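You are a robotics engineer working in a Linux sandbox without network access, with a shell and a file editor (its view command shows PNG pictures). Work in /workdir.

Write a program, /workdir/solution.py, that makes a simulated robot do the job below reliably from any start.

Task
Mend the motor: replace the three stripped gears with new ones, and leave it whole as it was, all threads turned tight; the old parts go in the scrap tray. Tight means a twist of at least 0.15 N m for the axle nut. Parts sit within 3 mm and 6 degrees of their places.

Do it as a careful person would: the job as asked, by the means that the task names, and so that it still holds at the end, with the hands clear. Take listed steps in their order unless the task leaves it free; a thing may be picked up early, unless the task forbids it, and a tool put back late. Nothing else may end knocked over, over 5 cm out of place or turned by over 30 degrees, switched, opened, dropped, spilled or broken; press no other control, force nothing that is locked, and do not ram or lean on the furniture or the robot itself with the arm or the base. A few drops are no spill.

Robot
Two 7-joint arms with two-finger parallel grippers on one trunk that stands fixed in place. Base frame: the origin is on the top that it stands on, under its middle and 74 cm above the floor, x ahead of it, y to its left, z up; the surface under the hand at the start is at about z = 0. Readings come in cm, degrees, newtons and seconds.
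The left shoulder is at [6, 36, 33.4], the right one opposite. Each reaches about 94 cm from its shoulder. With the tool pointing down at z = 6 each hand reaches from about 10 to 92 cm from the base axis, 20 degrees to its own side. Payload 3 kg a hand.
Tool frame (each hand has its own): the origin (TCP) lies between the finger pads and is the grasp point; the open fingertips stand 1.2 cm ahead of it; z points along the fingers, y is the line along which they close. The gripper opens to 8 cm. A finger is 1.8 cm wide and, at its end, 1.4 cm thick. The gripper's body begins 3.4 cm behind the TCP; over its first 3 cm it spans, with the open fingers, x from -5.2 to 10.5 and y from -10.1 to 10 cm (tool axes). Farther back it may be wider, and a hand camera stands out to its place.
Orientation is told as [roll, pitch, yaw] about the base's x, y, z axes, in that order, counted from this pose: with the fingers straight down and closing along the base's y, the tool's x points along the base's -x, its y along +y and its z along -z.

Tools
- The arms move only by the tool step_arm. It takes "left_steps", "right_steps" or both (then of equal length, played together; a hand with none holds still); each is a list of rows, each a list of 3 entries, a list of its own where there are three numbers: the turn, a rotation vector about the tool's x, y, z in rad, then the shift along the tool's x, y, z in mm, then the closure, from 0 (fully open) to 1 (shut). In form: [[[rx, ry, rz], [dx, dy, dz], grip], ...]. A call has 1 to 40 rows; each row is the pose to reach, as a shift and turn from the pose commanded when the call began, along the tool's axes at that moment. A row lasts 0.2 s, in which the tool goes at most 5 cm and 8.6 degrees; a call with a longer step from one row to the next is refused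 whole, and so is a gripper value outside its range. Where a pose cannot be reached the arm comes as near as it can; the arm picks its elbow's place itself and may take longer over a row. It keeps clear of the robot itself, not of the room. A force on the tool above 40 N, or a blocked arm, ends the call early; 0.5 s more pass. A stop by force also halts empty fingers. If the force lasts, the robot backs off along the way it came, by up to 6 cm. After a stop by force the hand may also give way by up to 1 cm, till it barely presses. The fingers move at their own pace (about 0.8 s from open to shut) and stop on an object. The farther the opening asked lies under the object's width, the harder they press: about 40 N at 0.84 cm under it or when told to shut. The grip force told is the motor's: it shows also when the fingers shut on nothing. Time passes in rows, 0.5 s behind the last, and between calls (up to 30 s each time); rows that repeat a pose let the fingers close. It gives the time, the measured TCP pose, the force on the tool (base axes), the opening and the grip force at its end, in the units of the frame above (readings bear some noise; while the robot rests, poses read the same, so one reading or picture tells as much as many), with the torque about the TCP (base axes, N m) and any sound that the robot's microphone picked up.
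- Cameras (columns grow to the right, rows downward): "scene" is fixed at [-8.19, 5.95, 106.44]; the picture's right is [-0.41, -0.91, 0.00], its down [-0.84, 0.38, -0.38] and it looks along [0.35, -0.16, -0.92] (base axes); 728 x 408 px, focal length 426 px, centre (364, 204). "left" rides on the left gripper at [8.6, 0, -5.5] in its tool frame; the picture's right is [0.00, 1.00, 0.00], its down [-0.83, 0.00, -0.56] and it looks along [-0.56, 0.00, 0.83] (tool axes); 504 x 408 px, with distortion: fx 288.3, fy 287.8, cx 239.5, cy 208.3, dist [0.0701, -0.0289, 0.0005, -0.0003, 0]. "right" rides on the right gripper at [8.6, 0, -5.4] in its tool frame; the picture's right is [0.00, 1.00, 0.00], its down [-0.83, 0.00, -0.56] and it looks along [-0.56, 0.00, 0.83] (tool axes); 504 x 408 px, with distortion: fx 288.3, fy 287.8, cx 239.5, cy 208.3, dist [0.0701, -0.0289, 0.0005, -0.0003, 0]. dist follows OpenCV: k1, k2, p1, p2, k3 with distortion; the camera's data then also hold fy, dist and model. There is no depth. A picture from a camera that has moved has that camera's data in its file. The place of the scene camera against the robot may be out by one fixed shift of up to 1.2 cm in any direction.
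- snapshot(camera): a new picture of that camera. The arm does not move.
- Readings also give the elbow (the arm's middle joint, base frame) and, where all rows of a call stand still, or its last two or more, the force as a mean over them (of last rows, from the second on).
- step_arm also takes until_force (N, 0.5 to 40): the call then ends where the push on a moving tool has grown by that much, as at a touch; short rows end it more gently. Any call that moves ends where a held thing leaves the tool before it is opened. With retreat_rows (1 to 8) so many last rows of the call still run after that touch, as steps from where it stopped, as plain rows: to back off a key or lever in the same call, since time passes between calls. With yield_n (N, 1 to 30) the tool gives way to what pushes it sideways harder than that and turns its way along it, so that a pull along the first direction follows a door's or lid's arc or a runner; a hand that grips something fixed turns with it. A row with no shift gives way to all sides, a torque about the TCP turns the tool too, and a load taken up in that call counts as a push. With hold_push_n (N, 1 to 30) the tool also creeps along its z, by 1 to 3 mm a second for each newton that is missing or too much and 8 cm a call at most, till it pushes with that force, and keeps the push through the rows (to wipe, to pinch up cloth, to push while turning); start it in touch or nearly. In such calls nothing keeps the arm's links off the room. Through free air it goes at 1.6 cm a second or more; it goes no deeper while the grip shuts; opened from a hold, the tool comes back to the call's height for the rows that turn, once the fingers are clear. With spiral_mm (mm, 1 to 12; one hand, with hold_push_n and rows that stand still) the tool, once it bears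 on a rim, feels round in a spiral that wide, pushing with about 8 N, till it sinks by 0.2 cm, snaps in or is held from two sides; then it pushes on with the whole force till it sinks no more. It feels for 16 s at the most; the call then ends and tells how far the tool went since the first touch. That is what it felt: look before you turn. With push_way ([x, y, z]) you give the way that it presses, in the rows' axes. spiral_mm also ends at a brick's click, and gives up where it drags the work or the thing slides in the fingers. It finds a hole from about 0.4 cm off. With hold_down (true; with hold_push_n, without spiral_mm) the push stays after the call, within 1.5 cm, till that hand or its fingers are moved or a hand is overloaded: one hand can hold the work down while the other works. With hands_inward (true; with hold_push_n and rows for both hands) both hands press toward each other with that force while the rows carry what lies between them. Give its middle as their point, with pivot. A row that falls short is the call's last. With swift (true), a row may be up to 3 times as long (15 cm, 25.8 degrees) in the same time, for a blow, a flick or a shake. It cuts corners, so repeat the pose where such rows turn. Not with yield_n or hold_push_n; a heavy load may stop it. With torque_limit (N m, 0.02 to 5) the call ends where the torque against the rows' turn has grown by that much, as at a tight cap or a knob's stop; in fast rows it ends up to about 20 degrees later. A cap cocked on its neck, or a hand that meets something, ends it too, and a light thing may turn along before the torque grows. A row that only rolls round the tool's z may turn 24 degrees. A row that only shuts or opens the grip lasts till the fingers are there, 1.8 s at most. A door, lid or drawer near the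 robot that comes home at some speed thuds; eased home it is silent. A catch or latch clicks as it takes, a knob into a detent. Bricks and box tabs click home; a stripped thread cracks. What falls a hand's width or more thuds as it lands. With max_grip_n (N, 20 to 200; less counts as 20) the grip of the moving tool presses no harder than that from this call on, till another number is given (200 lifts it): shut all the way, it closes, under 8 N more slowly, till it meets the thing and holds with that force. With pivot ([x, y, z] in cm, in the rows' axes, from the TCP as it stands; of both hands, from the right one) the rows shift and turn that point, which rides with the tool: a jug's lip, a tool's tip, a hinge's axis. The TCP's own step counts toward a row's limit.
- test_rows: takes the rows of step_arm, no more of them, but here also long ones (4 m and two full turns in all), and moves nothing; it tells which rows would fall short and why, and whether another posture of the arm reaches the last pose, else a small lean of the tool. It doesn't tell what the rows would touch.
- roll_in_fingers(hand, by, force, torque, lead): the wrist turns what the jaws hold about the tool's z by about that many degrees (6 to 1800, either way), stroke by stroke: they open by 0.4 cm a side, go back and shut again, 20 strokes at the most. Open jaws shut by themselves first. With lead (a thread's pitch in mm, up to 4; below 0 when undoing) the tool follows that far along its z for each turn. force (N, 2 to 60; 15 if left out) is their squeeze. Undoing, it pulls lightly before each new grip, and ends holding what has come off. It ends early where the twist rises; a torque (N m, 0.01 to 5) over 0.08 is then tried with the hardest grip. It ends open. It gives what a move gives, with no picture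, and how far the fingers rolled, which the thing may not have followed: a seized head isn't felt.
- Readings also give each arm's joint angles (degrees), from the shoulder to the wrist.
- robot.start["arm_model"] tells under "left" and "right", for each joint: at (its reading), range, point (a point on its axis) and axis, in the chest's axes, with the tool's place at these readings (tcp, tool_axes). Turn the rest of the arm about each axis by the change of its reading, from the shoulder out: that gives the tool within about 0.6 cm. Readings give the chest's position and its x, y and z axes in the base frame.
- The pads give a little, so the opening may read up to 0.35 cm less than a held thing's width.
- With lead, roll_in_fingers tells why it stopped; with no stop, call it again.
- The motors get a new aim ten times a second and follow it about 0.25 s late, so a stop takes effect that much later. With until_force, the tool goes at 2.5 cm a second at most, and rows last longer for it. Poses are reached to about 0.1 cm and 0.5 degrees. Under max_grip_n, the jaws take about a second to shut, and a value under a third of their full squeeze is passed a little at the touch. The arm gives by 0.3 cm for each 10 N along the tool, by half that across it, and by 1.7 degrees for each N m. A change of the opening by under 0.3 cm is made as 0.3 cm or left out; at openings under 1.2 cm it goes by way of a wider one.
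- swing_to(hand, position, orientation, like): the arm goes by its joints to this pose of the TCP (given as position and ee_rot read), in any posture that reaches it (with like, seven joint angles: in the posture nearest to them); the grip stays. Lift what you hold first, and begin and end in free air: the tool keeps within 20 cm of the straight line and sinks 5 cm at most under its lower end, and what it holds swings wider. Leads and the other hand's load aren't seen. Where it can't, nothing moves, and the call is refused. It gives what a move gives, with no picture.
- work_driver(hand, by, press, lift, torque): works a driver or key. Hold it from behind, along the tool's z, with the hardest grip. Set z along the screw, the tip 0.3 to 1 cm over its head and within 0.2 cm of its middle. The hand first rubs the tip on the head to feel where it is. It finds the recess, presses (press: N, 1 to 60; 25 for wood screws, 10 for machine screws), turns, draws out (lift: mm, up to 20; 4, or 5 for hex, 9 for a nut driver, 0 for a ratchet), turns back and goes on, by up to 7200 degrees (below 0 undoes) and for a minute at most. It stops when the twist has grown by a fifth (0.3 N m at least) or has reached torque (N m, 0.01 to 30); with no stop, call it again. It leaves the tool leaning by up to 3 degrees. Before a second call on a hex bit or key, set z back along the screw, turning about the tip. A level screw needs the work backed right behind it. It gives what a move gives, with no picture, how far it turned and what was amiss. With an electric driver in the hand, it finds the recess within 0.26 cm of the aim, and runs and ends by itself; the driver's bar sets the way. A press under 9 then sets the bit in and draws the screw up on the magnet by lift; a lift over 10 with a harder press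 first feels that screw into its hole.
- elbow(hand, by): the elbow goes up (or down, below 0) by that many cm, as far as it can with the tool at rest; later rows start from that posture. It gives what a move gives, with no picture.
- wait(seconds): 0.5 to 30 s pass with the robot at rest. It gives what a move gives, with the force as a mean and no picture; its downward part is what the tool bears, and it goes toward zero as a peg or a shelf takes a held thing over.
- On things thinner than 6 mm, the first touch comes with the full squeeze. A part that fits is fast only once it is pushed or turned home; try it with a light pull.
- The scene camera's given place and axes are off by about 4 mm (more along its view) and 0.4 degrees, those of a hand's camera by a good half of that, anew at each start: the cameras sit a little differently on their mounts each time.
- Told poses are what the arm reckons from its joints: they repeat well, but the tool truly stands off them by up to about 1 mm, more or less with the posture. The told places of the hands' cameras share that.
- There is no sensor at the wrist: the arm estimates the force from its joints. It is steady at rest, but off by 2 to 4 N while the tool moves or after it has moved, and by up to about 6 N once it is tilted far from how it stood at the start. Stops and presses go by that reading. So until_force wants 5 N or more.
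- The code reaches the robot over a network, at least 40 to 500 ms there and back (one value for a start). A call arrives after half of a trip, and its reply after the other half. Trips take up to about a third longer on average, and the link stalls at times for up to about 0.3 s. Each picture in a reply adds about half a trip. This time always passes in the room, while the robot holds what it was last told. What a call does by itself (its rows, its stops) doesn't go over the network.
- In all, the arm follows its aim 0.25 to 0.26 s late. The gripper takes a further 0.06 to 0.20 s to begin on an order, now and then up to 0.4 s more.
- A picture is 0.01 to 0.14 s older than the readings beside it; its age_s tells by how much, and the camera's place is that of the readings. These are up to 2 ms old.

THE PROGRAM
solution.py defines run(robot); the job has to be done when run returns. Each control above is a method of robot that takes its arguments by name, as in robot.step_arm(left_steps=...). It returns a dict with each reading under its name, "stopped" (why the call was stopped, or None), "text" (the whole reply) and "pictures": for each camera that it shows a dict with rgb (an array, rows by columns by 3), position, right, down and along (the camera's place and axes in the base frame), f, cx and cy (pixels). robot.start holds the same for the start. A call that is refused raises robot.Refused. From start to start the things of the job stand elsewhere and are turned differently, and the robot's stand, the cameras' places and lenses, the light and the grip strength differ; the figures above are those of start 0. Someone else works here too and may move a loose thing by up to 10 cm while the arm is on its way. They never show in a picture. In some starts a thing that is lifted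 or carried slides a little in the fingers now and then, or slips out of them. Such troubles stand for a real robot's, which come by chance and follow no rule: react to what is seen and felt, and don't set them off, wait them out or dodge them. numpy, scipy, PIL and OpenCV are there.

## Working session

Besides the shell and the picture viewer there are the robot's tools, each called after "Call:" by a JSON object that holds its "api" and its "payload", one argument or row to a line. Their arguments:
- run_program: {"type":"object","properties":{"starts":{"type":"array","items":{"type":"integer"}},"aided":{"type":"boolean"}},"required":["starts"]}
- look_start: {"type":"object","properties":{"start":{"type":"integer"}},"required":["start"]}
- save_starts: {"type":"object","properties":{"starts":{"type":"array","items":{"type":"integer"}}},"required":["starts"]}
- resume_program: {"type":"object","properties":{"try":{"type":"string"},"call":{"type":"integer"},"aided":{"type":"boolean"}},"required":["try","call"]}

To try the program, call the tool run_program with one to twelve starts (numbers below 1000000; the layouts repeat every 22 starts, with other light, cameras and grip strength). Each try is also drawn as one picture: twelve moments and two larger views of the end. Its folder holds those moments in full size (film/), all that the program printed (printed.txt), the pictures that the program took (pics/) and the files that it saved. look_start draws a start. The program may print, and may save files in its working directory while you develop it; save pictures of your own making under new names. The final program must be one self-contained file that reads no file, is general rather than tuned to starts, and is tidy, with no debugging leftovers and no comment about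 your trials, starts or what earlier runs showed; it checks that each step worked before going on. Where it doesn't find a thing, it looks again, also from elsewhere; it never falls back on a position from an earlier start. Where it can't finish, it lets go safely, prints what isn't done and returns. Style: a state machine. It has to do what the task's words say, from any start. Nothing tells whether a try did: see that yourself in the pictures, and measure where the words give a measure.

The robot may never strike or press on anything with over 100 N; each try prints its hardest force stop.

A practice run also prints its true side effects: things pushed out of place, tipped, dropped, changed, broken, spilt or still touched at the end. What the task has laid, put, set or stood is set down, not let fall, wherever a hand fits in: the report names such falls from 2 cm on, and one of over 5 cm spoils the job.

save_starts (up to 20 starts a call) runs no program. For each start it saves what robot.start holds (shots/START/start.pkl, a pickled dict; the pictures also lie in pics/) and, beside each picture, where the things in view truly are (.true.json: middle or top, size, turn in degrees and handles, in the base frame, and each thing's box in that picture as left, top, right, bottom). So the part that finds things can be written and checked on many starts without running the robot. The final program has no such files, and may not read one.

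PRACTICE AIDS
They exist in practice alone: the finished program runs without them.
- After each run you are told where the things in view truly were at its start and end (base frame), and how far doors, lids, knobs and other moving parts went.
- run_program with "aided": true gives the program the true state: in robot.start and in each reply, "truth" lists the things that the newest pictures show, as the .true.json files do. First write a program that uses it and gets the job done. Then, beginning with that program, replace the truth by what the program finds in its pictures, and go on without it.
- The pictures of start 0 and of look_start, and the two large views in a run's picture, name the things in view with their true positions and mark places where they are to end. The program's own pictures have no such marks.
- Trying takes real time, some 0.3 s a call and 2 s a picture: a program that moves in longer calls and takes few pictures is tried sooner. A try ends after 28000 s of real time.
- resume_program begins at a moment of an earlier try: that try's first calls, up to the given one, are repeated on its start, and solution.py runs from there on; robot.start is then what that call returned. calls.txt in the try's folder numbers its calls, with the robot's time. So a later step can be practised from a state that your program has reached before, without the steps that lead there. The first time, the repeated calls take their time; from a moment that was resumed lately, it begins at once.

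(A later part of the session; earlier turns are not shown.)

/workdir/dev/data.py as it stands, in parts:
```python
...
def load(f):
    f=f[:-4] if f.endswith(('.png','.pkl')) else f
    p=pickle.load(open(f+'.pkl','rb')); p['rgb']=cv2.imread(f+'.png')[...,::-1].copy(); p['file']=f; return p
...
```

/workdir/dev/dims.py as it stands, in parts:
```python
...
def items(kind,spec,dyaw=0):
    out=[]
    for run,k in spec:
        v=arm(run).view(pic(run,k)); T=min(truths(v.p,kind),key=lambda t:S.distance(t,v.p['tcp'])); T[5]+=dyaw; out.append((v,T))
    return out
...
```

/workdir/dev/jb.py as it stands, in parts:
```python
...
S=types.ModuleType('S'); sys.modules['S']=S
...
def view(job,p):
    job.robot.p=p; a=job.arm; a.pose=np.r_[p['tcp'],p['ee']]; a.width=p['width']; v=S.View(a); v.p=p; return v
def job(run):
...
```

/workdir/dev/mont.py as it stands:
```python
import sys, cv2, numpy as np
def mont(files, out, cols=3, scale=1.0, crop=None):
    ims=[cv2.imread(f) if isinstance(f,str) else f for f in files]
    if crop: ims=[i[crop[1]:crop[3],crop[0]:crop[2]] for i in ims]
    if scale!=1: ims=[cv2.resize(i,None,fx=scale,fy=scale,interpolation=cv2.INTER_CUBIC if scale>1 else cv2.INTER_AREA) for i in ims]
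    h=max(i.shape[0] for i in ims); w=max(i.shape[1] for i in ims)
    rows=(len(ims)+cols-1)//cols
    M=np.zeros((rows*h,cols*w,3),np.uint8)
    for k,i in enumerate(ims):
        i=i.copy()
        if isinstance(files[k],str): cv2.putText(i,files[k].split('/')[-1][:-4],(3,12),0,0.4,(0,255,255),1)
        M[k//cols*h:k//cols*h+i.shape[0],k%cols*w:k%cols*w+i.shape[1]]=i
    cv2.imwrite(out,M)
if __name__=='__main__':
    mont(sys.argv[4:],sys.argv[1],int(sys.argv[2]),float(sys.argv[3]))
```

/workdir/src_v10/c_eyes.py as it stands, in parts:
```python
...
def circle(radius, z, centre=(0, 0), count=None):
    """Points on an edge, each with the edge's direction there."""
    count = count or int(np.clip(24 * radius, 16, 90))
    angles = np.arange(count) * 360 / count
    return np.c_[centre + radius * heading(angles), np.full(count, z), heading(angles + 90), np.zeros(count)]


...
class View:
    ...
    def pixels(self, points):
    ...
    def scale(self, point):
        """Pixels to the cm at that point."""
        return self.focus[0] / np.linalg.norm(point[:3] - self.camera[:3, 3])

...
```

```bash
cd /workdir; cat src/a_head.py src/b_arm.py
```

```text
"""Mend the hub motor: take it apart, scrap the stripped gears, fit new ones and close it again.

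Lengths are in cm and angles in degrees. A pose is [x, y, z, roll, pitch, yaw] in the base frame.
The pose of a part is that of the middle of its underside. The hand's frame has its origin at the
TCP and lies like the base frame when the fingers point straight down at yaw 0, so its camera
stands on its -x side and a positive pitch leans the hand away from the camera.
"""
from dataclasses import dataclass, replace
from itertools import islice, product

import cv2
import numpy as np
from scipy import ndimage
from scipy.spatial.transform import Rotation


# ---------------------------------------------------------------- geometry

def pose_at(xy, z, yaw=0.0, pitch=0.0):
    return np.array([xy[0], xy[1], z, 0.0, pitch, yaw])


def raised(pose, by):
    return pose + [0, 0, by, 0, 0, 0]


def turned(pose, by):
    return pose + [0, 0, 0, 0, 0, by]


def at_height(pose, z):
    return raised(pose, z - pose[2])


def wrap(angle, period=360.0):
    return (angle + period / 2) % period - period / 2


def heading(angle):
    angle = np.radians(angle)
    return np.stack([np.cos(angle), np.sin(angle)], -1)


def bearing(vector):
    return np.degrees(np.arctan2(vector[..., 1], vector[..., 0]))


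def distance(a, b):
    """As seen from above."""
    return np.linalg.norm(np.asarray(a)[..., :2] - np.asarray(b)[..., :2], axis=-1)


def frame(pose):
    matrix = np.eye(4)
    matrix[:3, :3] = Rotation.from_euler('xyz', pose[3:], degrees=True).as_matrix()
    matrix[:3, 3] = pose[:3]
    return matrix


def pose_of(matrix, yaw_near=0.0):
    pose = np.r_[matrix[:3, 3], Rotation.from_matrix(matrix[:3, :3]).as_euler('xyz', degrees=True)]
    pose[5] = yaw_near + wrap(pose[5] - yaw_near)
    return pose


def carried(matrix, points):
    return points @ matrix[:3, :3].T + matrix[:3, 3]


def leaned(pose, toward, by):
    """The pose with its top tipped toward a bearing."""
    matrix = frame(pose)
    matrix[:3, :3] = Rotation.from_rotvec(np.r_[by * heading(toward + 90), 0], degrees=True).as_matrix() @ matrix[:3, :3]
    return pose_of(matrix, pose[5])


def slant(matrix):
    """The angle of a frame's z axis from the upright."""
    return np.degrees(np.arccos(np.clip(matrix[2, 2], -1, 1)))


def local(pose, points):
    """Points seen from an upright thing: along its yaw, across it, and their height."""
    along = heading(pose[5])
    offset = points[..., :2] - pose[:2]
    return offset @ along, offset @ [-along[1], along[0]], points[..., 2]


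def cheapest_first(options):
    """The options of (cost, option) pairs."""
    return [option for _, option in sorted(options, key=lambda entry: entry[0])]


def line_through(poses, step, turn):
    """Evenly spaced poses on the straight lines from the first pose to the last."""
    line = []
    for start, end in zip(poses, poses[1:]):
        change = end - start
        count = max(np.linalg.norm(change[:3]) / step, np.linalg.norm(change[3:]) / turn, 1)
        line += list(np.linspace(start, end, int(np.ceil(count)) + 1)[1:])
    return line


# ---------------------------------------------------------------- the motor's parts

@dataclass(frozen=True)
class Kind:
    name: str
    radius: float
    height: float
    seat: float         # height of its underside in the motor
    entry: float        # height of its underside where its bore meets the axle or pin
    grip_height: float  # of the TCP over its underside
    width: float        # between the pads
    opening: float      # of the fingers that clears it in the motor
    leeway: tuple       # by how much less and more the hand may lean and still fit it
    keyed: float = 0.0  # height over its seat from which it goes on only at the right yaw
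    lean: float = 0.0   # pitch of the hand that keeps the gripper's body clear of the axle
    reversible: bool = False

    def middle(self, pose):
        return carried(frame(pose), np.array([0, 0, self.height / 2]))

    def level_at(self, middle, yaw=0.0):
        return pose_at(middle, middle[2] - self.height / 2, yaw)

    def rims(self):
        """Points round its underside and its top."""
        rings = (self.radius, 0), (min(self.radius, self.width / 2), self.height)
        return np.vstack([np.c_[radius * heading(np.arange(0, 360, 30)), np.full(12, z)] for radius, z in rings])

    def lowest(self, pose):
        return carried(frame(pose), self.rims())[:, 2].min()


AXLE_TOP = 15.9
SHELL_DECK = 6.53           # height of the shell's flat top over its underside
PIN_TOP = 10.3
PIN_CIRCLE = 3.375
SUN_TOP = 9.5
SUN_TEETH, GEAR_TEETH, RING_TEETH = 18, 27, 72
TOOTH = 360 / GEAR_TEETH
THREAD_PITCH_MM = 1.75

NUT = Kind('axle nut', 1.25, 1.2, 14.3, AXLE_TOP, 1.55, 1.9, 3.2, (-4, 4))
SPACER = Kind('spacer', 1.1, 1.3, 13.0, AXLE_TOP, 1.35, 2.15, 3.35, (-21, 21), reversible=True)
SHELL = Kind('hub shell', 7.0, 8.0, 5.0, AXLE_TOP - 6.0, 7.9, 3.4, 4.6, (-8, 8), keyed=1.2)
PLATE = Kind('retaining plate', 4.3, 1.4, 9.6, AXLE_TOP, 1.93, 2.85, 3.75, (-6, 6), keyed=0.7, lean=40)
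OLD_GEAR = Kind('stripped gear', 2.175, 1.2, 8.3, PIN_TOP, 1.4, 4.2, 5.4, (-4, 17), reversible=True)
NEW_GEAR = Kind('new gear', 2.175, 1.2, 8.3, PIN_TOP, 1.4, 4.2, 5.4, (-4, 17), keyed=1.2, reversible=True)

BOARD_SIZE, BOARD_TOP, PEG_SEAT = (22.0, 8.0), 1.5, 2.3
TRAY_SIZE, TRAY_RIM, TRAY_FLOOR = np.array([20.0, 13.0]), 3.0, 0.4
LEAFLET_WIDTH, LEAFLET_DEPTH, LEAFLET_HEIGHT, LEAFLET_SLOPE = 42.0, 19.3, 26.5, 1.75


class Setback(Exception):
    """A step did not work out; the job looks again and repeats it."""


class Slipped(Setback):
    """The part has left the fingers."""
# ---------------------------------------------------------------- the arms

TOOL_AXES = np.array([-1.0, 1.0, -1.0])
SIDES = {'left': 1, 'right': -1}
SHOULDERS = {name: np.array([6.0, 36.0 * side]) for name, side in SIDES.items()}
SHOULDER_HEIGHT, FOREARM_BULGE = 33.4, 8.8
SPANS = (22.0, 68.5)        # the range between shoulder and wrist, less the bulge
WRIST = np.array([0.0, 0.0, 20.7])
FULL_OPENING = 8.0


class Arm:
    """One arm. Every move is reckoned from the measured pose, which takes out its lag."""

    def __init__(self, robot, name):
        self.robot, self.name = robot, name
        self.side, self.shoulder = SIDES[name], SHOULDERS[name]
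        self.read(robot.start)
        self.opening = self.width
        self.camera_place = carried(np.linalg.inv(frame(self.pose)), np.array(robot.start['pictures'][name]['position']))
        self.mount = np.zeros(6)    # how the camera truly sits, seen from its told place
        self.greys = []             # the colours that the camera has given to the grey fingers

    def read(self, reply):
        def reading(key):
            return np.array(reply[f'{self.name}_{key}'], float)
        self.pose, self.joints = np.r_[reading('position'), reading('ee_rot')], reading('joint angles')
        wrist_yaw = bearing(self.pose[:2] - self.shoulder) + self.side * self.joints[6]
        self.pose[5] = wrist_yaw + wrap(self.pose[5] - wrist_yaw)
        self.width, self.squeeze = reading('grip_width'), reading('grip_force')
        return reply

    def easy_yaw(self, xy):
        """The yaw at which the wrist is in the middle of its range there."""
        return bearing(xy[:2] - self.shoulder) - 40 * self.side

    def yaws(self, xy, near, period=360.0):
        """The yaws, whole periods from the given one, that the wrist can take there."""
        middle = self.easy_yaw(xy)
        first = middle + wrap(near - middle, period)
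        steps = np.arange(-(360 // period), 360 // period + 1)
        return [yaw for yaw in first + period * steps if abs(yaw - middle) < 170]

    def drawn_in(self, pose):
        """The pose, moved toward the shoulder as far as the arm's length asks."""
        wrist = carried(frame(pose), WRIST)
        reach = FOREARM_BULGE + np.sqrt(max(SPANS[1] ** 2 - (wrist[2] - SHOULDER_HEIGHT) ** 2, 0))
        inward = heading(bearing(self.shoulder - wrist[:2]))
        return pose + np.r_[max(distance(wrist, self.shoulder) - reach, 0) * inward, 0, 0, 0, 0]

    def rows(self, poses):
        back = np.linalg.inv(frame(self.pose))
        grip = float(np.clip(1 - self.opening / FULL_OPENING, 0, 1))
        rows, turn = [], np.zeros(3)
        for pose in poses:
            change = back @ frame(pose)
            before, turn = turn, Rotation.from_matrix(change[:3, :3]).as_rotvec()
            if np.linalg.norm(turn - before) > np.pi:
                turn = turn * (1 - 2 * np.pi / np.linalg.norm(turn))
            rows.append([(turn * TOOL_AXES).tolist(), (10 * change[:3, 3] * TOOL_AXES).tolist(), grip])
        return {f'{self.name}_steps': rows}

    def keeping_hold(self, control, **arguments):
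        """Runs a control of the robot and notices if a held part is lost on the way."""
        holding = self.opening == 0 and self.width > 0.6
        reply = self.read(control(**arguments))
        if holding and (self.width < 0.6 or 'left the' in (reply['stopped'] or '')):
            raise Slipped('the part has left the fingers')
        return reply

    def step(self, poses, **options):
        return self.keeping_hold(self.robot.step_arm, **self.rows(poses), **options)

    def can_follow(self, path):
        line = line_through([self.pose, *path], step=100, turn=80)
        return 'every row is in reach' in self.robot.test_rows(**self.rows(line))['text']

    def move(self, *path, step=3.5):
        """Goes through free air."""
        line = line_through([self.pose, *path], step, turn=7.0)
        for first in range(0, len(line), 22):
            reply = self.step(line[first:first + 22])
            if reply['stopped'] or np.linalg.norm(self.pose[:3] - line[:first + 22][-1][:3]) > 1:
                raise Setback(reply['stopped'] or 'a pose is out of reach')

    def feel_to(self, pose, step=0.15, force=7):
        """Goes slowly till the pose is reached or the hand meets something. True at a touch."""
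        step = max(step, np.linalg.norm(pose[:3] - self.pose[:3]) / 36)
        return bool(self.step(line_through([self.pose, pose], step, turn=1.5), until_force=force)['stopped'])

    def feel_round(self, width_mm):
        """Presses down lightly and circles till what the hand holds sinks."""
        down = -frame(self.pose)[2, :3] * TOOL_AXES
        self.step([self.pose] * 3, hold_push_n=8, spiral_mm=width_mm, push_way=down.tolist())

    def set_opening(self, opening):
        self.opening = opening
        self.step([self.pose])

    def roll(self, by, **options):
        lead = THREAD_PITCH_MM if by > 0 else -THREAD_PITCH_MM
        reply = self.read(self.robot.roll_in_fingers(hand=self.name, by=by, force=30, lead=lead, **options))
        self.opening = 0 if self.squeeze > 5 else self.width
        return reply['stopped'] or ''

    def unwind(self):
        """Turns the wrist to the middle of its range."""
        self.move(pose_at(self.pose, self.pose[2], self.easy_yaw(self.pose)))

    def swing_to(self, pose, joints):
        self.keeping_hold(self.robot.swing_to, hand=self.name, position=pose[:3].tolist(),
                          orientation=wrap(pose[3:]).tolist(), like=joints)

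    @property
    def twist(self):
        """How far the upper arm has rolled out of the posture with the elbow at the top."""
        return abs(self.joints[2])

    def raise_elbow(self):
        self.keeping_hold(self.robot.elbow, hand=self.name, by=15)

    def untwist(self):
        """Swings the arm, high over the table and away from the wall, into a posture with all its joints far from their ends."""
        spot = self.shoulder + 42 * heading(-35 * self.side)
        high = self.drawn_in(at_height(self.pose, max(self.pose[2], 42)))
        self.step(line_through([self.pose, high, np.r_[min(high[0], spot[0] + 5), high[1:]]], step=2.5, turn=7))
        if self.pose[2] < 24:
            raise Setback('the arm does not get clear of the table')
        self.swing_to(pose_at(spot, 46, self.easy_yaw(spot)), [35, -15, 0, 115, 0, 80, -40])

    def rest(self):
        """Goes up and outward, where it leaves the whole table to the other arm."""
        self.move(at_height(self.pose, max(self.pose[2], 45)))
        self.swing_to(np.array([39, 41 * self.side, 60, -12 * self.side, 0, 0]), [20, -35, -22, 108, 0, 107, 0])


# ---------------------------------------------------------------- clearance

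def hand_points(opening):
    """Points on the outside of the fingers, the gripper's body, its camera and the wrist."""
    def block(xs, ys, zs):
        return np.stack(np.meshgrid(xs, ys, zs), -1).reshape(-1, 3)
    both = np.array([-1, 1])
    around = heading(np.arange(0, 360, 45))
    return np.vstack([
        block([-0.9, 0, 0.9], np.outer(opening / 2 + np.array([0, 0.7, 1.4]), both), [-1.2]),
        block(1.0 * both, (opening / 2 + 1.7) * both, [0.7]),
        block(1.1 * both, (opening / 2 + 2.8) * both, [2.4]),
        block(2.2 * both, np.linspace(-10.1, 10.1, 9), [3.4, 10]),
        block([5.2], 1.7 * both, [4.5, 9]),
        block([-10.5, -8, -5], 2.3 * both, [3.6, 9]),
        *[np.c_[6.5 * around, np.full(8, z)] for z in (12, 19, 26)]])


def table_top(points):
    return points[..., 2] + 3


def post(xy, radius, top):
    return lambda points: np.maximum(distance(points, xy) - radius, points[..., 2] - top)


def tray_walls(pose):
    def gap(points):
        along, across, z = local(pose, points)
        outside = np.maximum(abs(along) - TRAY_SIZE[0] / 2, abs(across) - TRAY_SIZE[1] / 2)
        return np.maximum(abs(outside + 0.2) - 0.3, z - TRAY_RIM)
    return gap


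def board_slab(pegs):
    pose = pose_at(np.mean(pegs, 0), 0, bearing(pegs[-1] - pegs[0]))

    def gap(points):
        along, across, z = local(pose, points)
        return np.max([abs(along) - BOARD_SIZE[0] / 2, abs(across) - BOARD_SIZE[1] / 2, 5 * (z - BOARD_TOP + 0.2)], 0)
    return gap


def leaflet_wedge(pose):
    def gap(points):
        depth, across, z = local(pose, points)
        face = (z - LEAFLET_SLOPE * depth) / np.hypot(1, LEAFLET_SLOPE)
        return np.max([face, abs(across) - LEAFLET_WIDTH / 2, depth - LEAFLET_DEPTH, z - LEAFLET_HEIGHT], 0)
    return gap


def riding(points, poses):
    """Where points that ride with the hand are at each of the poses."""
    turns = Rotation.from_euler('xyz', poses[:, 3:], degrees=True).as_matrix()
    return np.einsum('nij,kj->nki', turns, points) + poses[:, None, :3]


def forearm_points(arm, poses):
    """Points on the forearm's lower end, which bulges out to the right of the way the arm reaches."""
    wrists = riding(WRIST[None], poses)
    offsets = np.stack(np.meshgrid([-14, -FOREARM_BULGE, -4], [-13, -6, 4], [-5.5, 3]), -1).reshape(-1, 3)
    return riding(offsets, np.c_[wrists[:, 0], np.zeros((len(poses), 2)), bearing(wrists[:, 0, :2] - arm.shoulder)])


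def cramp(arm, poses):
    """By how much the wrist comes nearer to its own shoulder, or goes farther from it, than suits the elbow."""
    wrists = riding(WRIST[None], np.atleast_2d(poses))[:, 0]
    span = np.hypot(distance(wrists, arm.shoulder) - FOREARM_BULGE, wrists[:, 2] - SHOULDER_HEIGHT)
    return max(0.0, SPANS[0] - span.min(), span.max() - SPANS[1])
```

```bash
cd /workdir; ls runs | tail -14; cat dev/lg.sh; cat dev/sum.sh; cat dev/jb.py; cat dev/devwrap.py; cat build.sh
```

```text
041_start293
041_start294
042_start290
042_start296
042_start297
042_start298
042_start299
042_start300
042_start301
042_start302
042_start303
042_start304
042_start305
042_start306
#!/bin/bash
# lg.sh run from to
awk -v a=$2 -v b=$3 '/^  # /{n=$2} n>=a && n<=b' runs/$1/log.txt | grep -v '^   test' | sed "s/{'until_force': \([0-9]*\)}/uf\1/; s/stopped in row//; s/ (left hand)//; s/ (right hand)//; s/np.float64//g; s/\\['stops so far.*//" | cut -c1-${4:-170}
#!/bin/bash
# sum.sh runprefix : the notable lines of each log
for d in runs/$1*; do echo "== $d $(grep -c '^STATE' $d/log.txt) states, t=$(grep '^  # ' $d/log.txt | tail -1 | awk '{print $3}')"; awk '/^STATE/{s=$2" "$3} /^  # /{n=$2} !/^(  #|   pic|   test|STATE|  \.|SPIRAL)/{print "  ["n" "s"] "$0}' $d/log.txt | sed 's/np.float64//g' | cut -c1-${2:-170}; done
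"""offline Job with the scene of a run"""
import sys, types, pickle, glob, re, time, numpy as np, cv2
sys.path.insert(0,'/workdir/dev')
from data import *; from mont import mont
S=types.ModuleType('S'); sys.modules['S']=S
exec(compile('\n\n'.join(open('/workdir/src/'+f).read() for f in ('a_head.py','b_arm.py','c_eyes.py','d_job.py')),'S','exec'),S.__dict__)
np.set_printoptions(precision=2,suppress=True,linewidth=200)
class R:
    start=pickle.load(open('/workdir/shots/0/start.pkl','rb')); Refused=KeyError
    def snapshot(s,camera): return {'pictures':{camera:s.p}}
def view(job,p):
    job.robot.p=p; a=job.arm; a.pose=np.r_[p['tcp'],p['ee']]; a.width=p['width']; v=S.View(a); v.p=p; return v
def job(run):
    j=S.Job(R()); line=[l for l in open(f'/workdir/runs/{run}/log.txt') if 'SURVEY' in l][-1]
    home,mount,tray,leaf,spot=[np.array(x.split(),float) for x in re.findall(r'\[([^]]*)\]',line)]
    fs=sorted(glob.glob(f'/workdir/runs/{run}/s*_survey_*.pkl'))[-6:]; ps=[load(f) for f in fs]
    j.arm=j.arms[ps[0]['cam']]; j.arm.mount=mount; j.arm.camera_place=np.mean([S.carried(np.linalg.inv(S.frame(np.r_[p['tcp'],p['ee']])),np.array(p['position'])) for p in ps],0); j.axle=home[:2]; j.tray=tray; j.leaflet=leaf; j.shell_spot=spot
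    vs=[view(j,p) for p in ps]; j.bench=S.Bench(vs[:3]); j.lettering=sum(S.lettering(v,home) for v in vs[3:])
    for part in (j.nut,j.spacer,j.shell): part.home=part.pose=S.at_height(home,part.kind.seat)
    g=[pose for _,pose in S.locate(vs[0],S.SHAPES[S.NEW_GEAR],S.pose_at(j.axle+[8,0],S.PEG_SEAT),40)][:3]
    j.pegs=[x[:2] for x in g]
    return j
def opened(j):
    for part in (j.nut,j.spacer,j.shell,j.plate): part.in_motor=False; part.pose=None
    j.shell.pose=S.pose_at(j.shell_spot,0)
    for k in range(3):
        out=180+120*k; j.old[k].home=j.new[k].home=S.pose_at(j.axle+S.PIN_CIRCLE*S.heading(out),8.3,out)


# ---- development wrapper
import pickle as _pk, time as _tm, sys as _sys, traceback as _tb
_CHAOS = 0.0
_ONLY = None
_SEED = 5
_TIP = False
if _TIP:
    _set_aside, _survey = Job.set_aside, Job.survey
    def survey(self):
        state = _survey(self)
        self.moves = [(self.nut, self.set_aside), (self.spacer, self.set_aside)]
        self.unchecked = []; self.tipped = set()
        return state
    def set_aside(self):
        if self.part.kind.name not in self.tipped:
            self.tipped.add(self.part.kind.name); rng = self.robot.rng; arm = self.arm
            spot = self.shell_spot + rng.uniform(-4, 4, 2) + [4, 0]
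            goals = [pose_at(spot, rng.uniform(9, 13), arm.easy_yaw(spot) + arm.side * rng.uniform(-10, 150), rng.uniform(65, 85)) for _ in range(200)]
            goals = [g for g in goals if self.gaps(self.outline(), g).min() > 2.5]
            self.travel([pose_at(spot, 16, arm.easy_yaw(spot))], 0)
            for g in goals[:20]:
                if arm.can_follow([pose_at(spot, 16, g[5]), at_height(g, 16), g]):
                    arm.move(pose_at(spot, 16, g[5]), at_height(g, 16), g); print('TIP drop', g)
                    arm.set_opening(4); held, self.held = self.held, None
                    self.part.pose = pose_of(frame(arm.pose) @ held)
                    arm.move(at_height(g, 18), pose_at(spot, 18, g[5]))
                    raise Setback('tipped on purpose')
        return _set_aside(self)
    Job.set_aside, Job.survey = set_aside, survey
def _job():
    fr = _sys._getframe(1); last = None
    while fr is not None:
        if fr.f_code.co_name == 'attempt': return fr.f_locals['self'], last
        last = fr.f_code.co_name; fr = fr.f_back
    return None, ''
class _Log:
    def chaos(self, kw):
        job, state = _job()
        if not _CHAOS or job is None or job.held is None or len(kw) > 1 or state not in ('lift', 'set_aside', 'scrap', 'fit'): return False
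        key = list(kw)[0]; rows = kw[key]; move = len(job.moves)
        if move not in self.plan:
            self.plan[move] = int(self.rng.integers(3, 36)) if self.rng.random() < _CHAOS and (_ONLY is None or job.part.kind.name in _ONLY) else 10 ** 6
        if rows[0][2] < 1 or len(rows) < 2: return False
        k = self.plan[move]; self.plan[move] -= len(rows)
        if k >= len(rows): return False
        self.plan[move] = 10 ** 6
        g = 1 - (job.arm.width + 1.2) / 8
        kw[key] = rows[:k] + [[r[0], r[1], g] for r in rows[k:k + 3]]
        return True
    def __init__(self, robot):
        self.plan = {}; self.hard = []; self.rng = np.random.default_rng(int(robot.start['pictures']['scene']['rgb'].sum()) + _SEED)
        self._r = robot; self.start = robot.start; self.Refused = robot.Refused; self.last = dict(robot.start); self.n = 0; self.k = 0; self.t0 = _tm.time()
    def __getattr__(self, name):
        f = getattr(self._r, name)
        def call(**kw):
            drop = name == 'step_arm' and self.chaos(kw)
            r = f(**kw); self.n += 1
            if drop:
                r = dict(f(**{list(kw)[0]: [[[0, 0, 0], [0, 0, 0], 1]]})); r['stopped'] = 'CHAOS the held thing left the tool'; self.n += 1
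                print('CHAOS drop')
            if name == 'test_rows':
                t = r['text']
                if 'every row' not in t: print('   test:', t[:150].replace('\n', ' '))
                return r
            self.last.update(r)
            if name == 'snapshot':
                cam = kw['camera']; p = dict(r['pictures'][cam]); p['truth'] = r.get('truth'); p['cam'] = cam
                if cam != 'scene':
                    p['tcp'] = self.last[cam + '_position']; p['ee'] = self.last[cam + '_ee_rot']; p['width'] = self.last[cam + '_grip_width']; p['squeeze'] = self.last[cam + '_grip_force']
                job, p['state'] = _job()
                p['part'] = job.moves[0][0].kind.name if job is not None and job.moves else ''
                tag = f"s{self.k:03d}_{p['state']}_{p['part'].split(' ')[0]}"; self.k += 1
                rgb = p.pop('rgb'); _pk.dump(p, open(tag + '.pkl', 'wb')); cv2.imwrite(tag + '.png', rgb[..., ::-1])
                print('   pic', tag, f'(call {self.n})')
                return r
            hand = kw.get('hand') or ('left' if 'left_steps' in kw else 'right' if 'right_steps' in kw else None)
            msg = ' '.join(str(r[hand + '_' + k]).replace(' ', '') for k in ('position', 'ee_rot', 'force', 'grip_width', 'joint angles')) if hand else ''
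            std = ('t:', 'chest', 'taken', 'head pan', 'stopped') + tuple(h + k for h in ('left', 'right') for k in ('_position', '_ee_rot', '_force:', '_mean', '_torque', '_grip_', '_joint', '_elbow', ' joints allow'))
            extra = [l[:160] for l in r['text'].split('\n') if not l.startswith(std + ('stops so far', 'hardest press')) and not (name == 'elbow' and 'out of reach' in l)]
            hard = [l[:160].split(',')[-1] for l in r['text'].split('\n') if l.startswith(('stops so far', 'hardest press')) and 'hardest' in l]
            if hard != self.hard and hard: print('HARD', name, hard)
            if 'leant' in r['text']: print('LEANT')
            self.hard = hard
            stop = (r['stopped'] or '').replace('the force on the tool changed by as much as was asked', 'touch').split('; the commanded')[0]
            print('  #', self.n, r.get('t'), f'r{_tm.time() - self.t0:.0f}', name if name != 'step_arm' else '', {k: v for k, v in kw.items() if 'steps' not in k and k not in ('hand', 'like', 'position', 'orientation')} or '', msg, 'STOP ' + stop if stop else '', extra or '')
            return r
        return call
_run = run
def run(robot):
    np.set_printoptions(precision=2, suppress=True, linewidth=200)
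    t = _tm.time(); out = _sys.stdout; _sys.stdout = open('log.txt', 'w', buffering=1)
    try: _run(_Log(robot))
    except Exception: _tb.print_exc(file=_sys.stdout)
    print('real seconds', round(_tm.time() - t))
    _sys.stdout.close(); _sys.stdout = out
    lines = [l[:140] for l in open('log.txt').read().split('\n') if l and not l.startswith(('  #', '   pic', '   test', 'STATE', '  .'))]
    print('\n'.join(lines[-3:-1]))
#!/bin/bash
# usage: build.sh dev|final
cd /workdir
python - $1 <<'P'
import sys
files=['src/a_head.py','src/b_arm.py','src/c_eyes.py','src/d_job.py']+(['dev/devwrap.py'] if sys.argv[1]=='dev' else [])
text='\n\n\n'.join(open(f).read().strip('\n') for f in files)+'\n'
if sys.argv[1]=='final': text=''.join(l for l in text.splitlines(True) if not l.rstrip().endswith('# dev'))
open('/workdir/solution.py','w').write(text)
P
python -m py_compile solution.py
```

```bash
cd /workdir; sed -n 280,297p src/d_job.py; d=$(ls -d runs/042*302*); grep -n "STATE\|grasp:\|lift:" $d/printed.txt | sed -n 30,70p | cut -c1-160
```

```text
    # ------------------------------------------------ seeing

    def seek(self, what, shape, guess, reach, lookouts, count=1, turn=180.0):
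        """Looks from one place after another till that many of a thing are seen."""
        for xy, yaw in lookouts:
            view = self.look_from(xy, yaw)
            found = locate(view, shape, guess, reach, turn=turn)
            if len(found) >= count:
                return view, [pose for _, pose in found[:count]]
        raise Setback(f'{what} not found')

    def may_be(self, view, part, point):
        """Whether what the view shows at a point is neither another part nor a picture on the leaflet."""
        for other in self.parts:
            if other is not part and other.pose is not None and other.kind is not SHELL and (other.kind is part.kind or not other.in_motor):
                gap = np.linalg.norm(view.pixels(other.kind.middle(other.pose)) - view.pixels(point)) / view.scale(point)
                if gap < np.clip(0.8 * other.kind.radius, 1.2, 1.7):
```

```bash
cd /workdir; grep -n "STATE\|grasp:\|lift:\|FOUND" runs/042_start302/log.txt | sed -n 38,66p | cut -c1-160; ls runs/042_start302 | grep png | head -60 | tr '\n' ' '
```

```text
152:STATE grasp retaining plate
156:STATE lift retaining plate
159:STATE carry retaining plate
162:STATE set_aside retaining plate
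175:STATE move_done retaining plate
176:STATE next_move stripped gear
177:STATE reach_into_motor stripped gear
181:STATE grasp stripped gear
185:STATE lift stripped gear
188:STATE carry stripped gear
191:STATE scrap stripped gear
201:STATE move_done stripped gear
202:STATE next_move stripped gear
203:STATE reach_into_motor stripped gear
206:STATE grasp stripped gear
210:STATE lift stripped gear
213:STATE carry stripped gear
216:STATE scrap stripped gear
226:STATE move_done stripped gear
227:STATE next_move stripped gear
228:STATE reach_into_motor stripped gear
231:STATE grasp stripped gear
235:STATE lift stripped gear
237:lift: the part has left the fingers
238:STATE recover stripped gear
244:STATE search stripped gear
254:FOUND in motor [ 16.71  -5.01   9.02   0.     0.   418.43]
255:STATE next_move stripped gear
256:STATE reach_into_motor stripped gear
film.png s000_find_motor_axle.png s001_survey_axle.png s002_survey_axle.png s003_survey_axle.png s004_survey_axle.png s005_survey_axle.png s006_survey_axle.png s007_survey_axle.png s008_carry_axle.png s009_set_aside_axle.png s010_set_aside_axle.png s011_carry_spacer.png s012_set_aside_spacer.png s013_set_aside_spacer.png s014_carry_hub.png s015_recover_hub.png s016_search_hub.png s017_carry_hub.png s018_set_aside_hub.png s019_set_aside_hub.png s020_inspect_gearing_retaining.png s021_carry_retaining.png s022_set_aside_retaining.png s023_set_aside_retaining.png s024_carry_stripped.png s025_scrap_stripped.png s026_scrap_stripped.png s027_carry_stripped.png s028_scrap_stripped.png s029_scrap_stripped.png s030_recover_stripped.png s031_search_stripped.png s032_search_stripped.png s033_search_stripped.png s034_recover_stripped.png s035_recover_stripped.png s036_recover_stripped.png s037_recover_stripped.png s038_recover_stripped.png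 s039_recover_stripped.png s040_recover_stripped.png s041_recover_stripped.png s042_recover_stripped.png s043_recover_stripped.png s044_recover_stripped.png s045_recover_stripped.png 
```

```bash
cd /workdir; sed -n 176,275p runs/042_start302/log.txt | grep -v '^   test' | sed "s/{'until_force': \([0-9]*\)}/uf\1/; s/stopped in row//; s/ (left hand)//; s/ (right hand)//; s/np.float64//g" | cut -c1-190 | sed -n '1,12p;28,36p;52,100p'; python dev/mont.py v/m.png 3 1 runs/042_start302/s030*.png runs/042_start302/s031*.png runs/042_start302/s032*.png runs/042_start302/s033*.png runs/042_start302/s034*.png runs/042_start302/s035*.png
```

```text
STATE next_move stripped gear
STATE reach_into_motor stripped gear
  # 146 401.9 r740 elbow {'by': 15} [56.03,42.17,7.96] [0.1,39.8,66.7] [-1.1,-2.7,-0.3] 3.75 [-16.6,30.7,0.2,115.9,32.6,65.3,27.9]  
  # 148 407.1 r746   [30.83,19.79,19.18] [0.3,20.2,-56.9] [0.1,0.5,-0.3] 5.45 [15.6,-21.0,22.5,160.2,0.4,58.2,-21.8]  
  # 149 411.6 r750   [11.67,-8.06,19.38] [0.5,0.0,179.8] [-2.4,-0.7,-2.1] 5.45 [53.4,-5.4,29.7,147.4,4.6,36.9,-100.9]  
STATE grasp stripped gear
  # 150 413.2 r752   [11.58,-8.04,11.93] [0.0,-0.1,179.9] [-1.3,-0.7,0.3] 5.45 [52.8,7.4,28.6,148.2,-8.2,25.4,-91.5]  
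  # 151 415.5 r755  uf7 [11.67,-8.0,9.72] [0.0,-0.1,179.9] [-0.9,-0.6,-1.0] 5.45 [54.0,11.5,26.4,147.9,-13.4,22.3,-87.9]  
  # 153 417.4 r758   [11.67,-8.0,9.72] [0.0,0.0,179.6] [-0.7,-0.4,0.1] 4.21 [53.9,11.5,26.4,147.9,-13.4,22.3,-88.1]  
STATE lift stripped gear
  # 154 419.0 r762   [11.63,-7.99,12.22] [0.0,0.0,179.6] [-0.4,0.0,-0.6] 4.21 [52.1,6.9,29.3,148.3,-7.7,25.8,-92.2]  
  # 155 420.7 r765   [11.59,-8.0,18.78] [-0.3,0.1,179.6] [-0.3,-0.7,-1.6] 4.21 [51.8,-4.4,31.4,147.2,3.5,36.9,-100.1]  
STATE reach_into_motor stripped gear
  # 167 439.1 r800 elbow {'by': 15} [24.04,9.82,7.87] [0.3,0.0,-74.9] [0.1,-0.5,-0.5] 5.43 [18.0,0.1,37.1,170.1,-2.1,9.7,-17.8]  
  # 169 442.6 r804   [16.65,-10.89,19.18] [-0.2,0.1,-60.4] [-2.6,0.0,-0.4] 5.43 [24.9,2.1,52.2,140.2,-2.3,38.6,18.4]  
STATE grasp stripped gear
  # 170 444.2 r805   [16.7,-10.97,11.88] [0.2,-0.1,-60.4] [-1.8,-1.3,-0.1] 5.43 [31.4,15.9,43.2,140.3,-22.8,29.8,33.1]  
  # 171 446.5 r808  uf7 [16.64,-10.96,9.73] [0.2,-0.1,-60.4] [-1.9,0.7,-0.9] 5.43 [34.4,19.5,39.4,139.8,-27.7,27.6,36.6]  
  # 173 448.2 r811   [16.7,-10.96,9.72] [0.0,0.3,-60.3] [-1.4,4.1,-0.1] 4.21 [34.0,19.7,39.7,139.6,-27.0,28.0,36.0]  
STATE lift stripped gear
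  # 174 449.8 r814   [16.69,-10.96,12.2] [0.0,0.2,-60.3] [-2.2,-0.7,-2.4] 4.21 [30.8,15.5,43.9,140.3,-21.3,30.4,32.0]  
STATE next_move stripped gear
STATE reach_into_motor stripped gear
  # 187 469.4 r851 elbow {'by': 15} [20.9,13.59,7.72] [0.3,12.5,-14.9] [-2.4,1.8,-1.2] 5.43 [18.8,-4.8,40.0,171.2,28.5,24.6,16.3]  
  # 189 473.3 r855   [16.68,-5.15,19.15] [0.0,-0.1,49.7] [-1.9,-0.5,-0.2] 5.43 [3.4,-23.9,75.1,148.8,34.7,43.3,100.0]  
STATE grasp stripped gear
  # 190 474.9 r857   [16.7,-5.05,11.9] [0.0,-0.1,49.6] [-1.8,0.4,-0.7] 5.43 [-26.3,-17.7,107.6,149.9,36.0,29.5,99.4]  
  # 191 477.2 r860  uf7 [16.73,-5.13,9.7] [0.0,0.0,49.6] [-1.7,1.7,0.7] 5.43 [-34.9,-20.9,117.6,148.8,42.7,27.7,94.7]  
  # 193 478.9 r863   [16.7,-5.11,9.69] [0.1,-0.1,49.6] [-3.4,6.9,2.2] 4.21 [-34.9,-20.9,117.5,148.8,42.6,28.0,94.7]  
STATE lift stripped gear
  # 194 481.3 r868   [15.98,-4.77,12.18] [1.3,0.0,49.5] [-1.1,-0.9,0.6] 0.0 [-23.3,-17.1,104.9,150.2,35.2,31.1,100.3] STOP  5: the held thing left the tool 
lift: the part has left the fingers
STATE recover stripped gear
   pic s030_recover_stripped (call 195)
  # 196 482.9 r870   [15.97,-4.75,12.19] [1.2,0.0,49.5] [-1.6,-0.4,0.7] 5.36 [-23.2,-17.0,104.8,150.3,35.2,31.0,100.4]  
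  # 198 485.6 r872   [15.99,-4.79,19.17] [1.2,0.1,49.6] [-1.1,0.7,-0.3] 5.36 [4.5,-24.8,74.4,149.0,36.0,45.1,99.5]  
  # 199 488.4 r874   [15.95,-4.73,42.0] [1.2,0.0,49.6] [-1.4,0.8,-0.7] 5.36 [15.9,-39.8,46.9,129.2,28.4,82.7,100.3]  
  # 200 492.5 r877 swing_to  [40.41,11.92,45.94] [0.1,-0.2,-75.0] [-2.1,-1.0,-0.8] 5.36 [34.4,-25.4,0.5,125.9,0.3,79.4,-40.3]  
STATE search stripped gear
  # 202 497.6 r883   [14.9,-7.95,21.28] [-0.1,0.1,-119.8] [0.2,-0.9,-1.0] 7.98 [53.0,-6.9,25.8,145.4,4.6,41.0,-44.6]  
   pic s031_search_stripped (call 203)
  # 204 499.0 r885 elbow {'by': 15} [14.9,-7.95,21.26] [0.0,0.1,-119.9] [0.5,-1.2,-0.8] 7.98 [53.0,-6.9,25.8,145.5,4.6,40.9,-44.7]  
  # 206 503.1 r890   [15.01,-8.06,21.22] [-0.1,-0.1,149.7] [-0.9,-2.0,-1.2] 7.98 [58.4,-6.3,20.2,145.3,3.3,40.9,-134.3]  
   pic s032_search_stripped (call 207)
  # 208 504.4 r892 elbow {'by': 15} [15.01,-8.06,21.22] [-0.1,-0.1,149.8] [-0.9,-2.0,-1.2] 7.98 [58.4,-6.4,20.2,145.3,3.3,40.9,-134.2]  
  # 210 509.8 r899   [15.03,-7.94,21.19] [-0.1,-0.1,-64.6] [-0.3,-0.2,0.8] 7.98 [47.4,-7.2,31.3,145.6,5.8,40.6,9.5]  
  # 211 511.6 r901   [14.98,-8.06,21.26] [-0.1,0.0,-29.7] [-0.1,-0.4,0.0] 7.98 [44.5,-7.2,34.3,145.3,6.4,40.8,44.0]  
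   pic s033_search_stripped (call 212)
FOUND in motor [ 16.71  -5.01   9.02   0.     0.   418.43]
STATE next_move stripped gear
STATE reach_into_motor stripped gear
  # 213 513.1 r904 elbow {'by': 15} [14.98,-8.07,21.25] [-0.1,0.0,-29.8] [-0.1,-0.5,0.2] 7.98 [44.5,-7.2,34.3,145.3,6.4,40.8,43.9]  
  # 215 517.2 r908   [16.64,-5.15,19.14] [0.0,-0.1,49.6] [-0.8,-1.0,-0.9] 5.36 [38.9,-9.0,37.6,150.5,9.0,37.0,118.6]  
STATE grasp stripped gear
  # 216 519.0 r910   [16.73,-5.07,12.66] [0.0,0.0,49.5] [-0.4,0.7,-1.3] 5.36 [-31.5,-9.3,110.3,151.3,19.6,26.8,110.9]  
  # 217 521.2 r912  uf7 [16.68,-5.09,10.45] [0.0,-0.1,50.0] [-0.6,-1.7,0.3] 5.36 [-38.2,-15.7,119.4,150.1,32.8,25.8,102.1]  
  # 219 523.1 r914   [16.87,-5.27,10.53] [-0.2,0.3,50.0] [4.2,-4.2,0.6] 3.8 [-38.9,-15.7,119.8,149.8,33.3,25.6,101.4]  
grasp: the fingers did not close on the part
STATE recover stripped gear
   pic s034_recover_stripped (call 220)
  # 221 524.9 r917   [16.87,-5.27,10.53] [-0.1,0.3,50.0] [-0.4,0.0,-0.7] 5.41 [-38.9,-15.7,119.8,149.8,33.3,25.7,101.3]  
  # 223 527.7 r921   [16.65,-5.23,19.08] [0.0,-0.1,49.9] [-1.8,-0.2,-1.4] 5.41 [4.1,-22.5,74.4,148.9,32.9,42.4,101.7]  
  # 224 530.5 r924   [16.81,-5.16,41.96] [0.0,-0.1,50.0] [-2.2,0.0,-0.7] 5.41 [16.1,-38.5,46.8,129.0,27.3,80.7,101.1]  
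  # 225 534.7 r929 swing_to  [40.44,11.91,46.05] [-0.1,-0.2,-75.0] [-0.6,0.0,-1.1] 5.41 [34.1,-25.3,0.6,125.6,0.5,79.6,-40.5]  
STATE next_move stripped gear
STATE reach_into_motor stripped gear
  # 227 539.9 r935   [16.69,-5.09,35.8] [0.2,-0.4,49.6] [-1.0,-1.8,-0.5] 5.41 [18.5,-36.0,49.4,136.6,27.8,71.3,101.7]  
  # 228 541.6 r936   [16.67,-5.15,19.21] [0.0,0.1,50.0] [1.9,-0.5,-0.3] 5.41 [8.3,-19.0,69.8,149.4,27.9,40.9,105.2]  
STATE grasp stripped gear
  # 229 543.2 r938   [16.68,-5.09,12.67] [0.2,0.0,49.5] [-2.2,-1.0,-0.4] 5.41 [-23.2,-16.4,103.8,150.1,33.1,30.2,101.4]  
```

View /workdir/v/m.png

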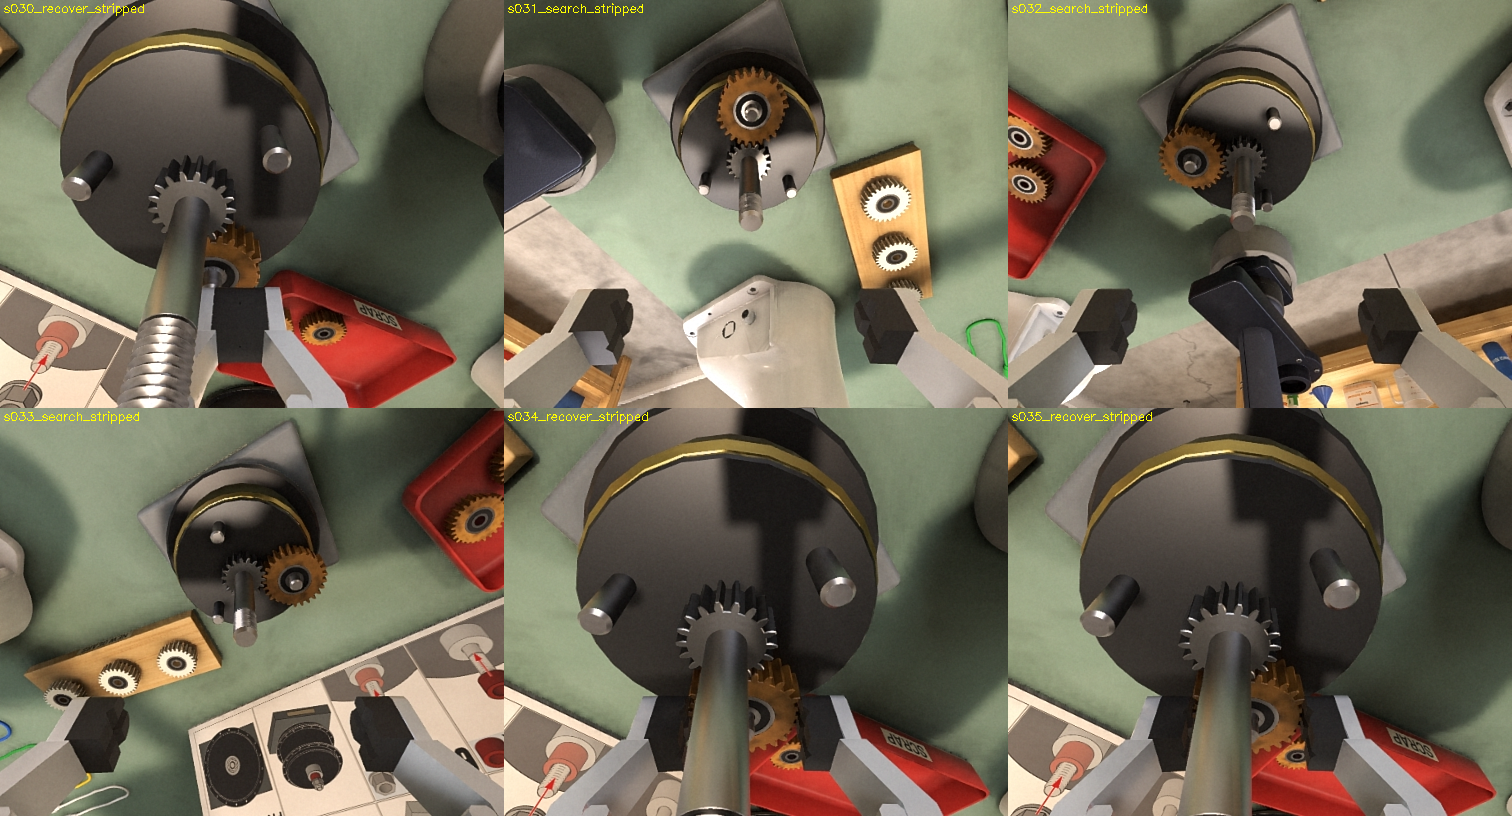

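```bash
cd /workdir; grep -h "MOVED" runs/0[34]*/log.txt | awk '{print $1,$2,$3}' | sed 's/\[.*//' | sort | uniq -c; cat dev/data.py | head -30; python - <<'P'
import sys; sys.path.insert(0,'dev')
from jb import *
p=load('runs/042_start302/s031_search_stripped.pkl')
for t in p['truth']: print({k:v for k,v in t.items() if k not in('box',)})
P
ls runs/04[012]*/s*check_seat_new*.pkl | wc -l;  ls runs/0[34]*/s*_search_*.pkl | wc -l
```

```text
      3 MOVED axle nut
      3 MOVED spacer 
     16 TRAY MOVED 
import pickle, cv2, numpy as np, glob
def load(f):
    f=f[:-4] if f.endswith(('.png','.pkl')) else f
    p=pickle.load(open(f+'.pkl','rb')); p['rgb']=cv2.imread(f+'.png')[...,::-1].copy(); p['file']=f; return p
def pic(run,k): return load(glob.glob(f'/workdir/runs/{run}/s{k:03d}_*.pkl')[0])
def proj(p,P):
    Q=np.asarray(P,float)-np.array(p['position']); d=Q@np.array(p['along']); x=Q@np.array(p['right'])/d; y=Q@np.array(p['down'])/d
    k1,k2,p1,p2,k3=p['dist']; r=x*x+y*y; g=1+k1*r+k2*r*r
    return np.stack([p['cx']+p['f']*(x*g+2*p1*x*y+p2*(r+2*x*x)),p['cy']+p['fy']*(y*g+p1*(r+2*y*y)+2*p2*x*y)],-1)
def crop(p,P,half,out=660,gamma=0.7):
    u,v=proj(p,P); s=out/(2*half)
    M=np.array([[s,0,out/2-s*u],[0,s,out/2-s*v]])
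    im=cv2.warpAffine(p['rgb'][...,::-1].copy(),M,(out,out),flags=cv2.INTER_CUBIC)
    return (255*(im/255.)**gamma).astype('u1'),M
def thing(p,name,near=None):
    c=[t for t in p['truth'] if t['name']==name]
    if near is not None: c.sort(key=lambda t:np.linalg.norm(np.array(t['centre'])-near))
    return c[0] if c else None
{'name': 'planet gear', 'centre': [23.4, -20.8, 2.9], 'size': [4.3, 4.3, 1.2], 'yaw': -97.0, 'tilt': 0, 'foot_top_z': [2.3, 3.5]}
{'name': 'planet gear', 'centre': [22.4, -28.2, 2.9], 'size': [4.3, 4.3, 1.2], 'yaw': -66.0, 'tilt': 0, 'foot_top_z': [2.3, 3.5]}
{'name': 'planet gear', 'centre': [21.5, -35.7, 2.9], 'size': [4.3, 4.3, 1.2], 'yaw': -35.0, 'tilt': 0, 'foot_top_z': [2.3, 3.5]}
{'name': 'hub shell', 'centre': [38.0, 24.0, 4.0], 'size': [13.9, 13.9, 8.0], 'yaw': 9.0, 'tilt': 0, 'foot_top_z': [0.0, 8.0]}
{'name': 'axle nut', 'centre': [50.0, 29.9, 0.6], 'size': [2.5, 2.5, 1.2], 'yaw': 22.0, 'tilt': 0, 'foot_top_z': [0.0, 1.2]}
{'name': 'stripped gear', 'centre': [17.1, -5.1, 8.9], 'size': [4.3, 4.3, 1.2], 'yaw': 85.0, 'tilt': 0, 'foot_top_z': [8.3, 9.5]}
{'name': 'mot scrap', 'top': [21.7, 16.3, 0.4], 'size': [19.4, 12.4], 'yaw': -70.0}
{'name': 'hub motor core', 'centre': [15.3, -8.0, 8.0], 'size': [14.0, 12.2, 15.9], 'yaw': -92.0, 'tilt': 0, 'foot_top_z': [0.0, 15.9]}
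{'name': 'gear board', 'centre': [22.4, -28.2, 1.5], 'size': [22.0, 8.0, 2.9], 'yaw': -97.0, 'tilt': 0, 'foot_top_z': [0.0, 2.9]}
{'name': 'hub motor leaflet', 'centre': [45.3, -7.8, 13.3], 'size': [42.0, 19.3, 26.5], 'yaw': -86.0, 'tilt': 0, 'foot_top_z': [0.0, 26.5]}
{'name': 'scrap tray', 'centre': [21.7, 16.3, 1.5], 'size': [20.0, 13.0, 3.0], 'yaw': -70.0, 'tilt': 0, 'foot_top_z': [0.0, 3.0]}
104
1942
```

```bash
cd /workdir; cat > dev/t60.py <<'P'
import sys; sys.path.insert(0,'/workdir/dev')
from jb import *
run='042_start302'; j=job(run)
ims=[]
fs=[glob.glob(f'runs/{run}/s{k:03d}_*.pkl')[0] for k in (20,27,32,33)]
for f,ax in zip(fs,([15,-8],[15,-8],[15.3,-7.95],[15.3,-7.95])):
    p=load(f); v=view(j,p)
    c=v.pixels(np.r_[ax,8.3]); h=8.5*v.scale(np.r_[ax,8.3]); s=760/(2*h)
    M=np.array([[s,0,380-s*c[0]],[0,s,380-s*c[1]]])
    im=cv2.warpAffine(p['rgb'][...,::-1].copy(),M,(760,760),flags=cv2.INTER_CUBIC); im=(255*(im/255.)**0.6).astype('u1')
    for r,z,col in ((5.0,8.3,(0,0,255)),(5.5,8.3,(0,255,0)),(0.5,15.9,(255,0,0))):
        for q in v.pixels(S.circle(r,z,ax,40)[:,:3])@M[:,:2].T+M[:,2]: cv2.circle(im,tuple(int(x) for x in q),1,col,-1)
    ims.append(im)
cv2.imwrite('v/m.png',np.vstack([np.hstack(ims[:2]),np.hstack(ims[2:])]))
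P
python dev/t60.py
```

```text
(no output)
```

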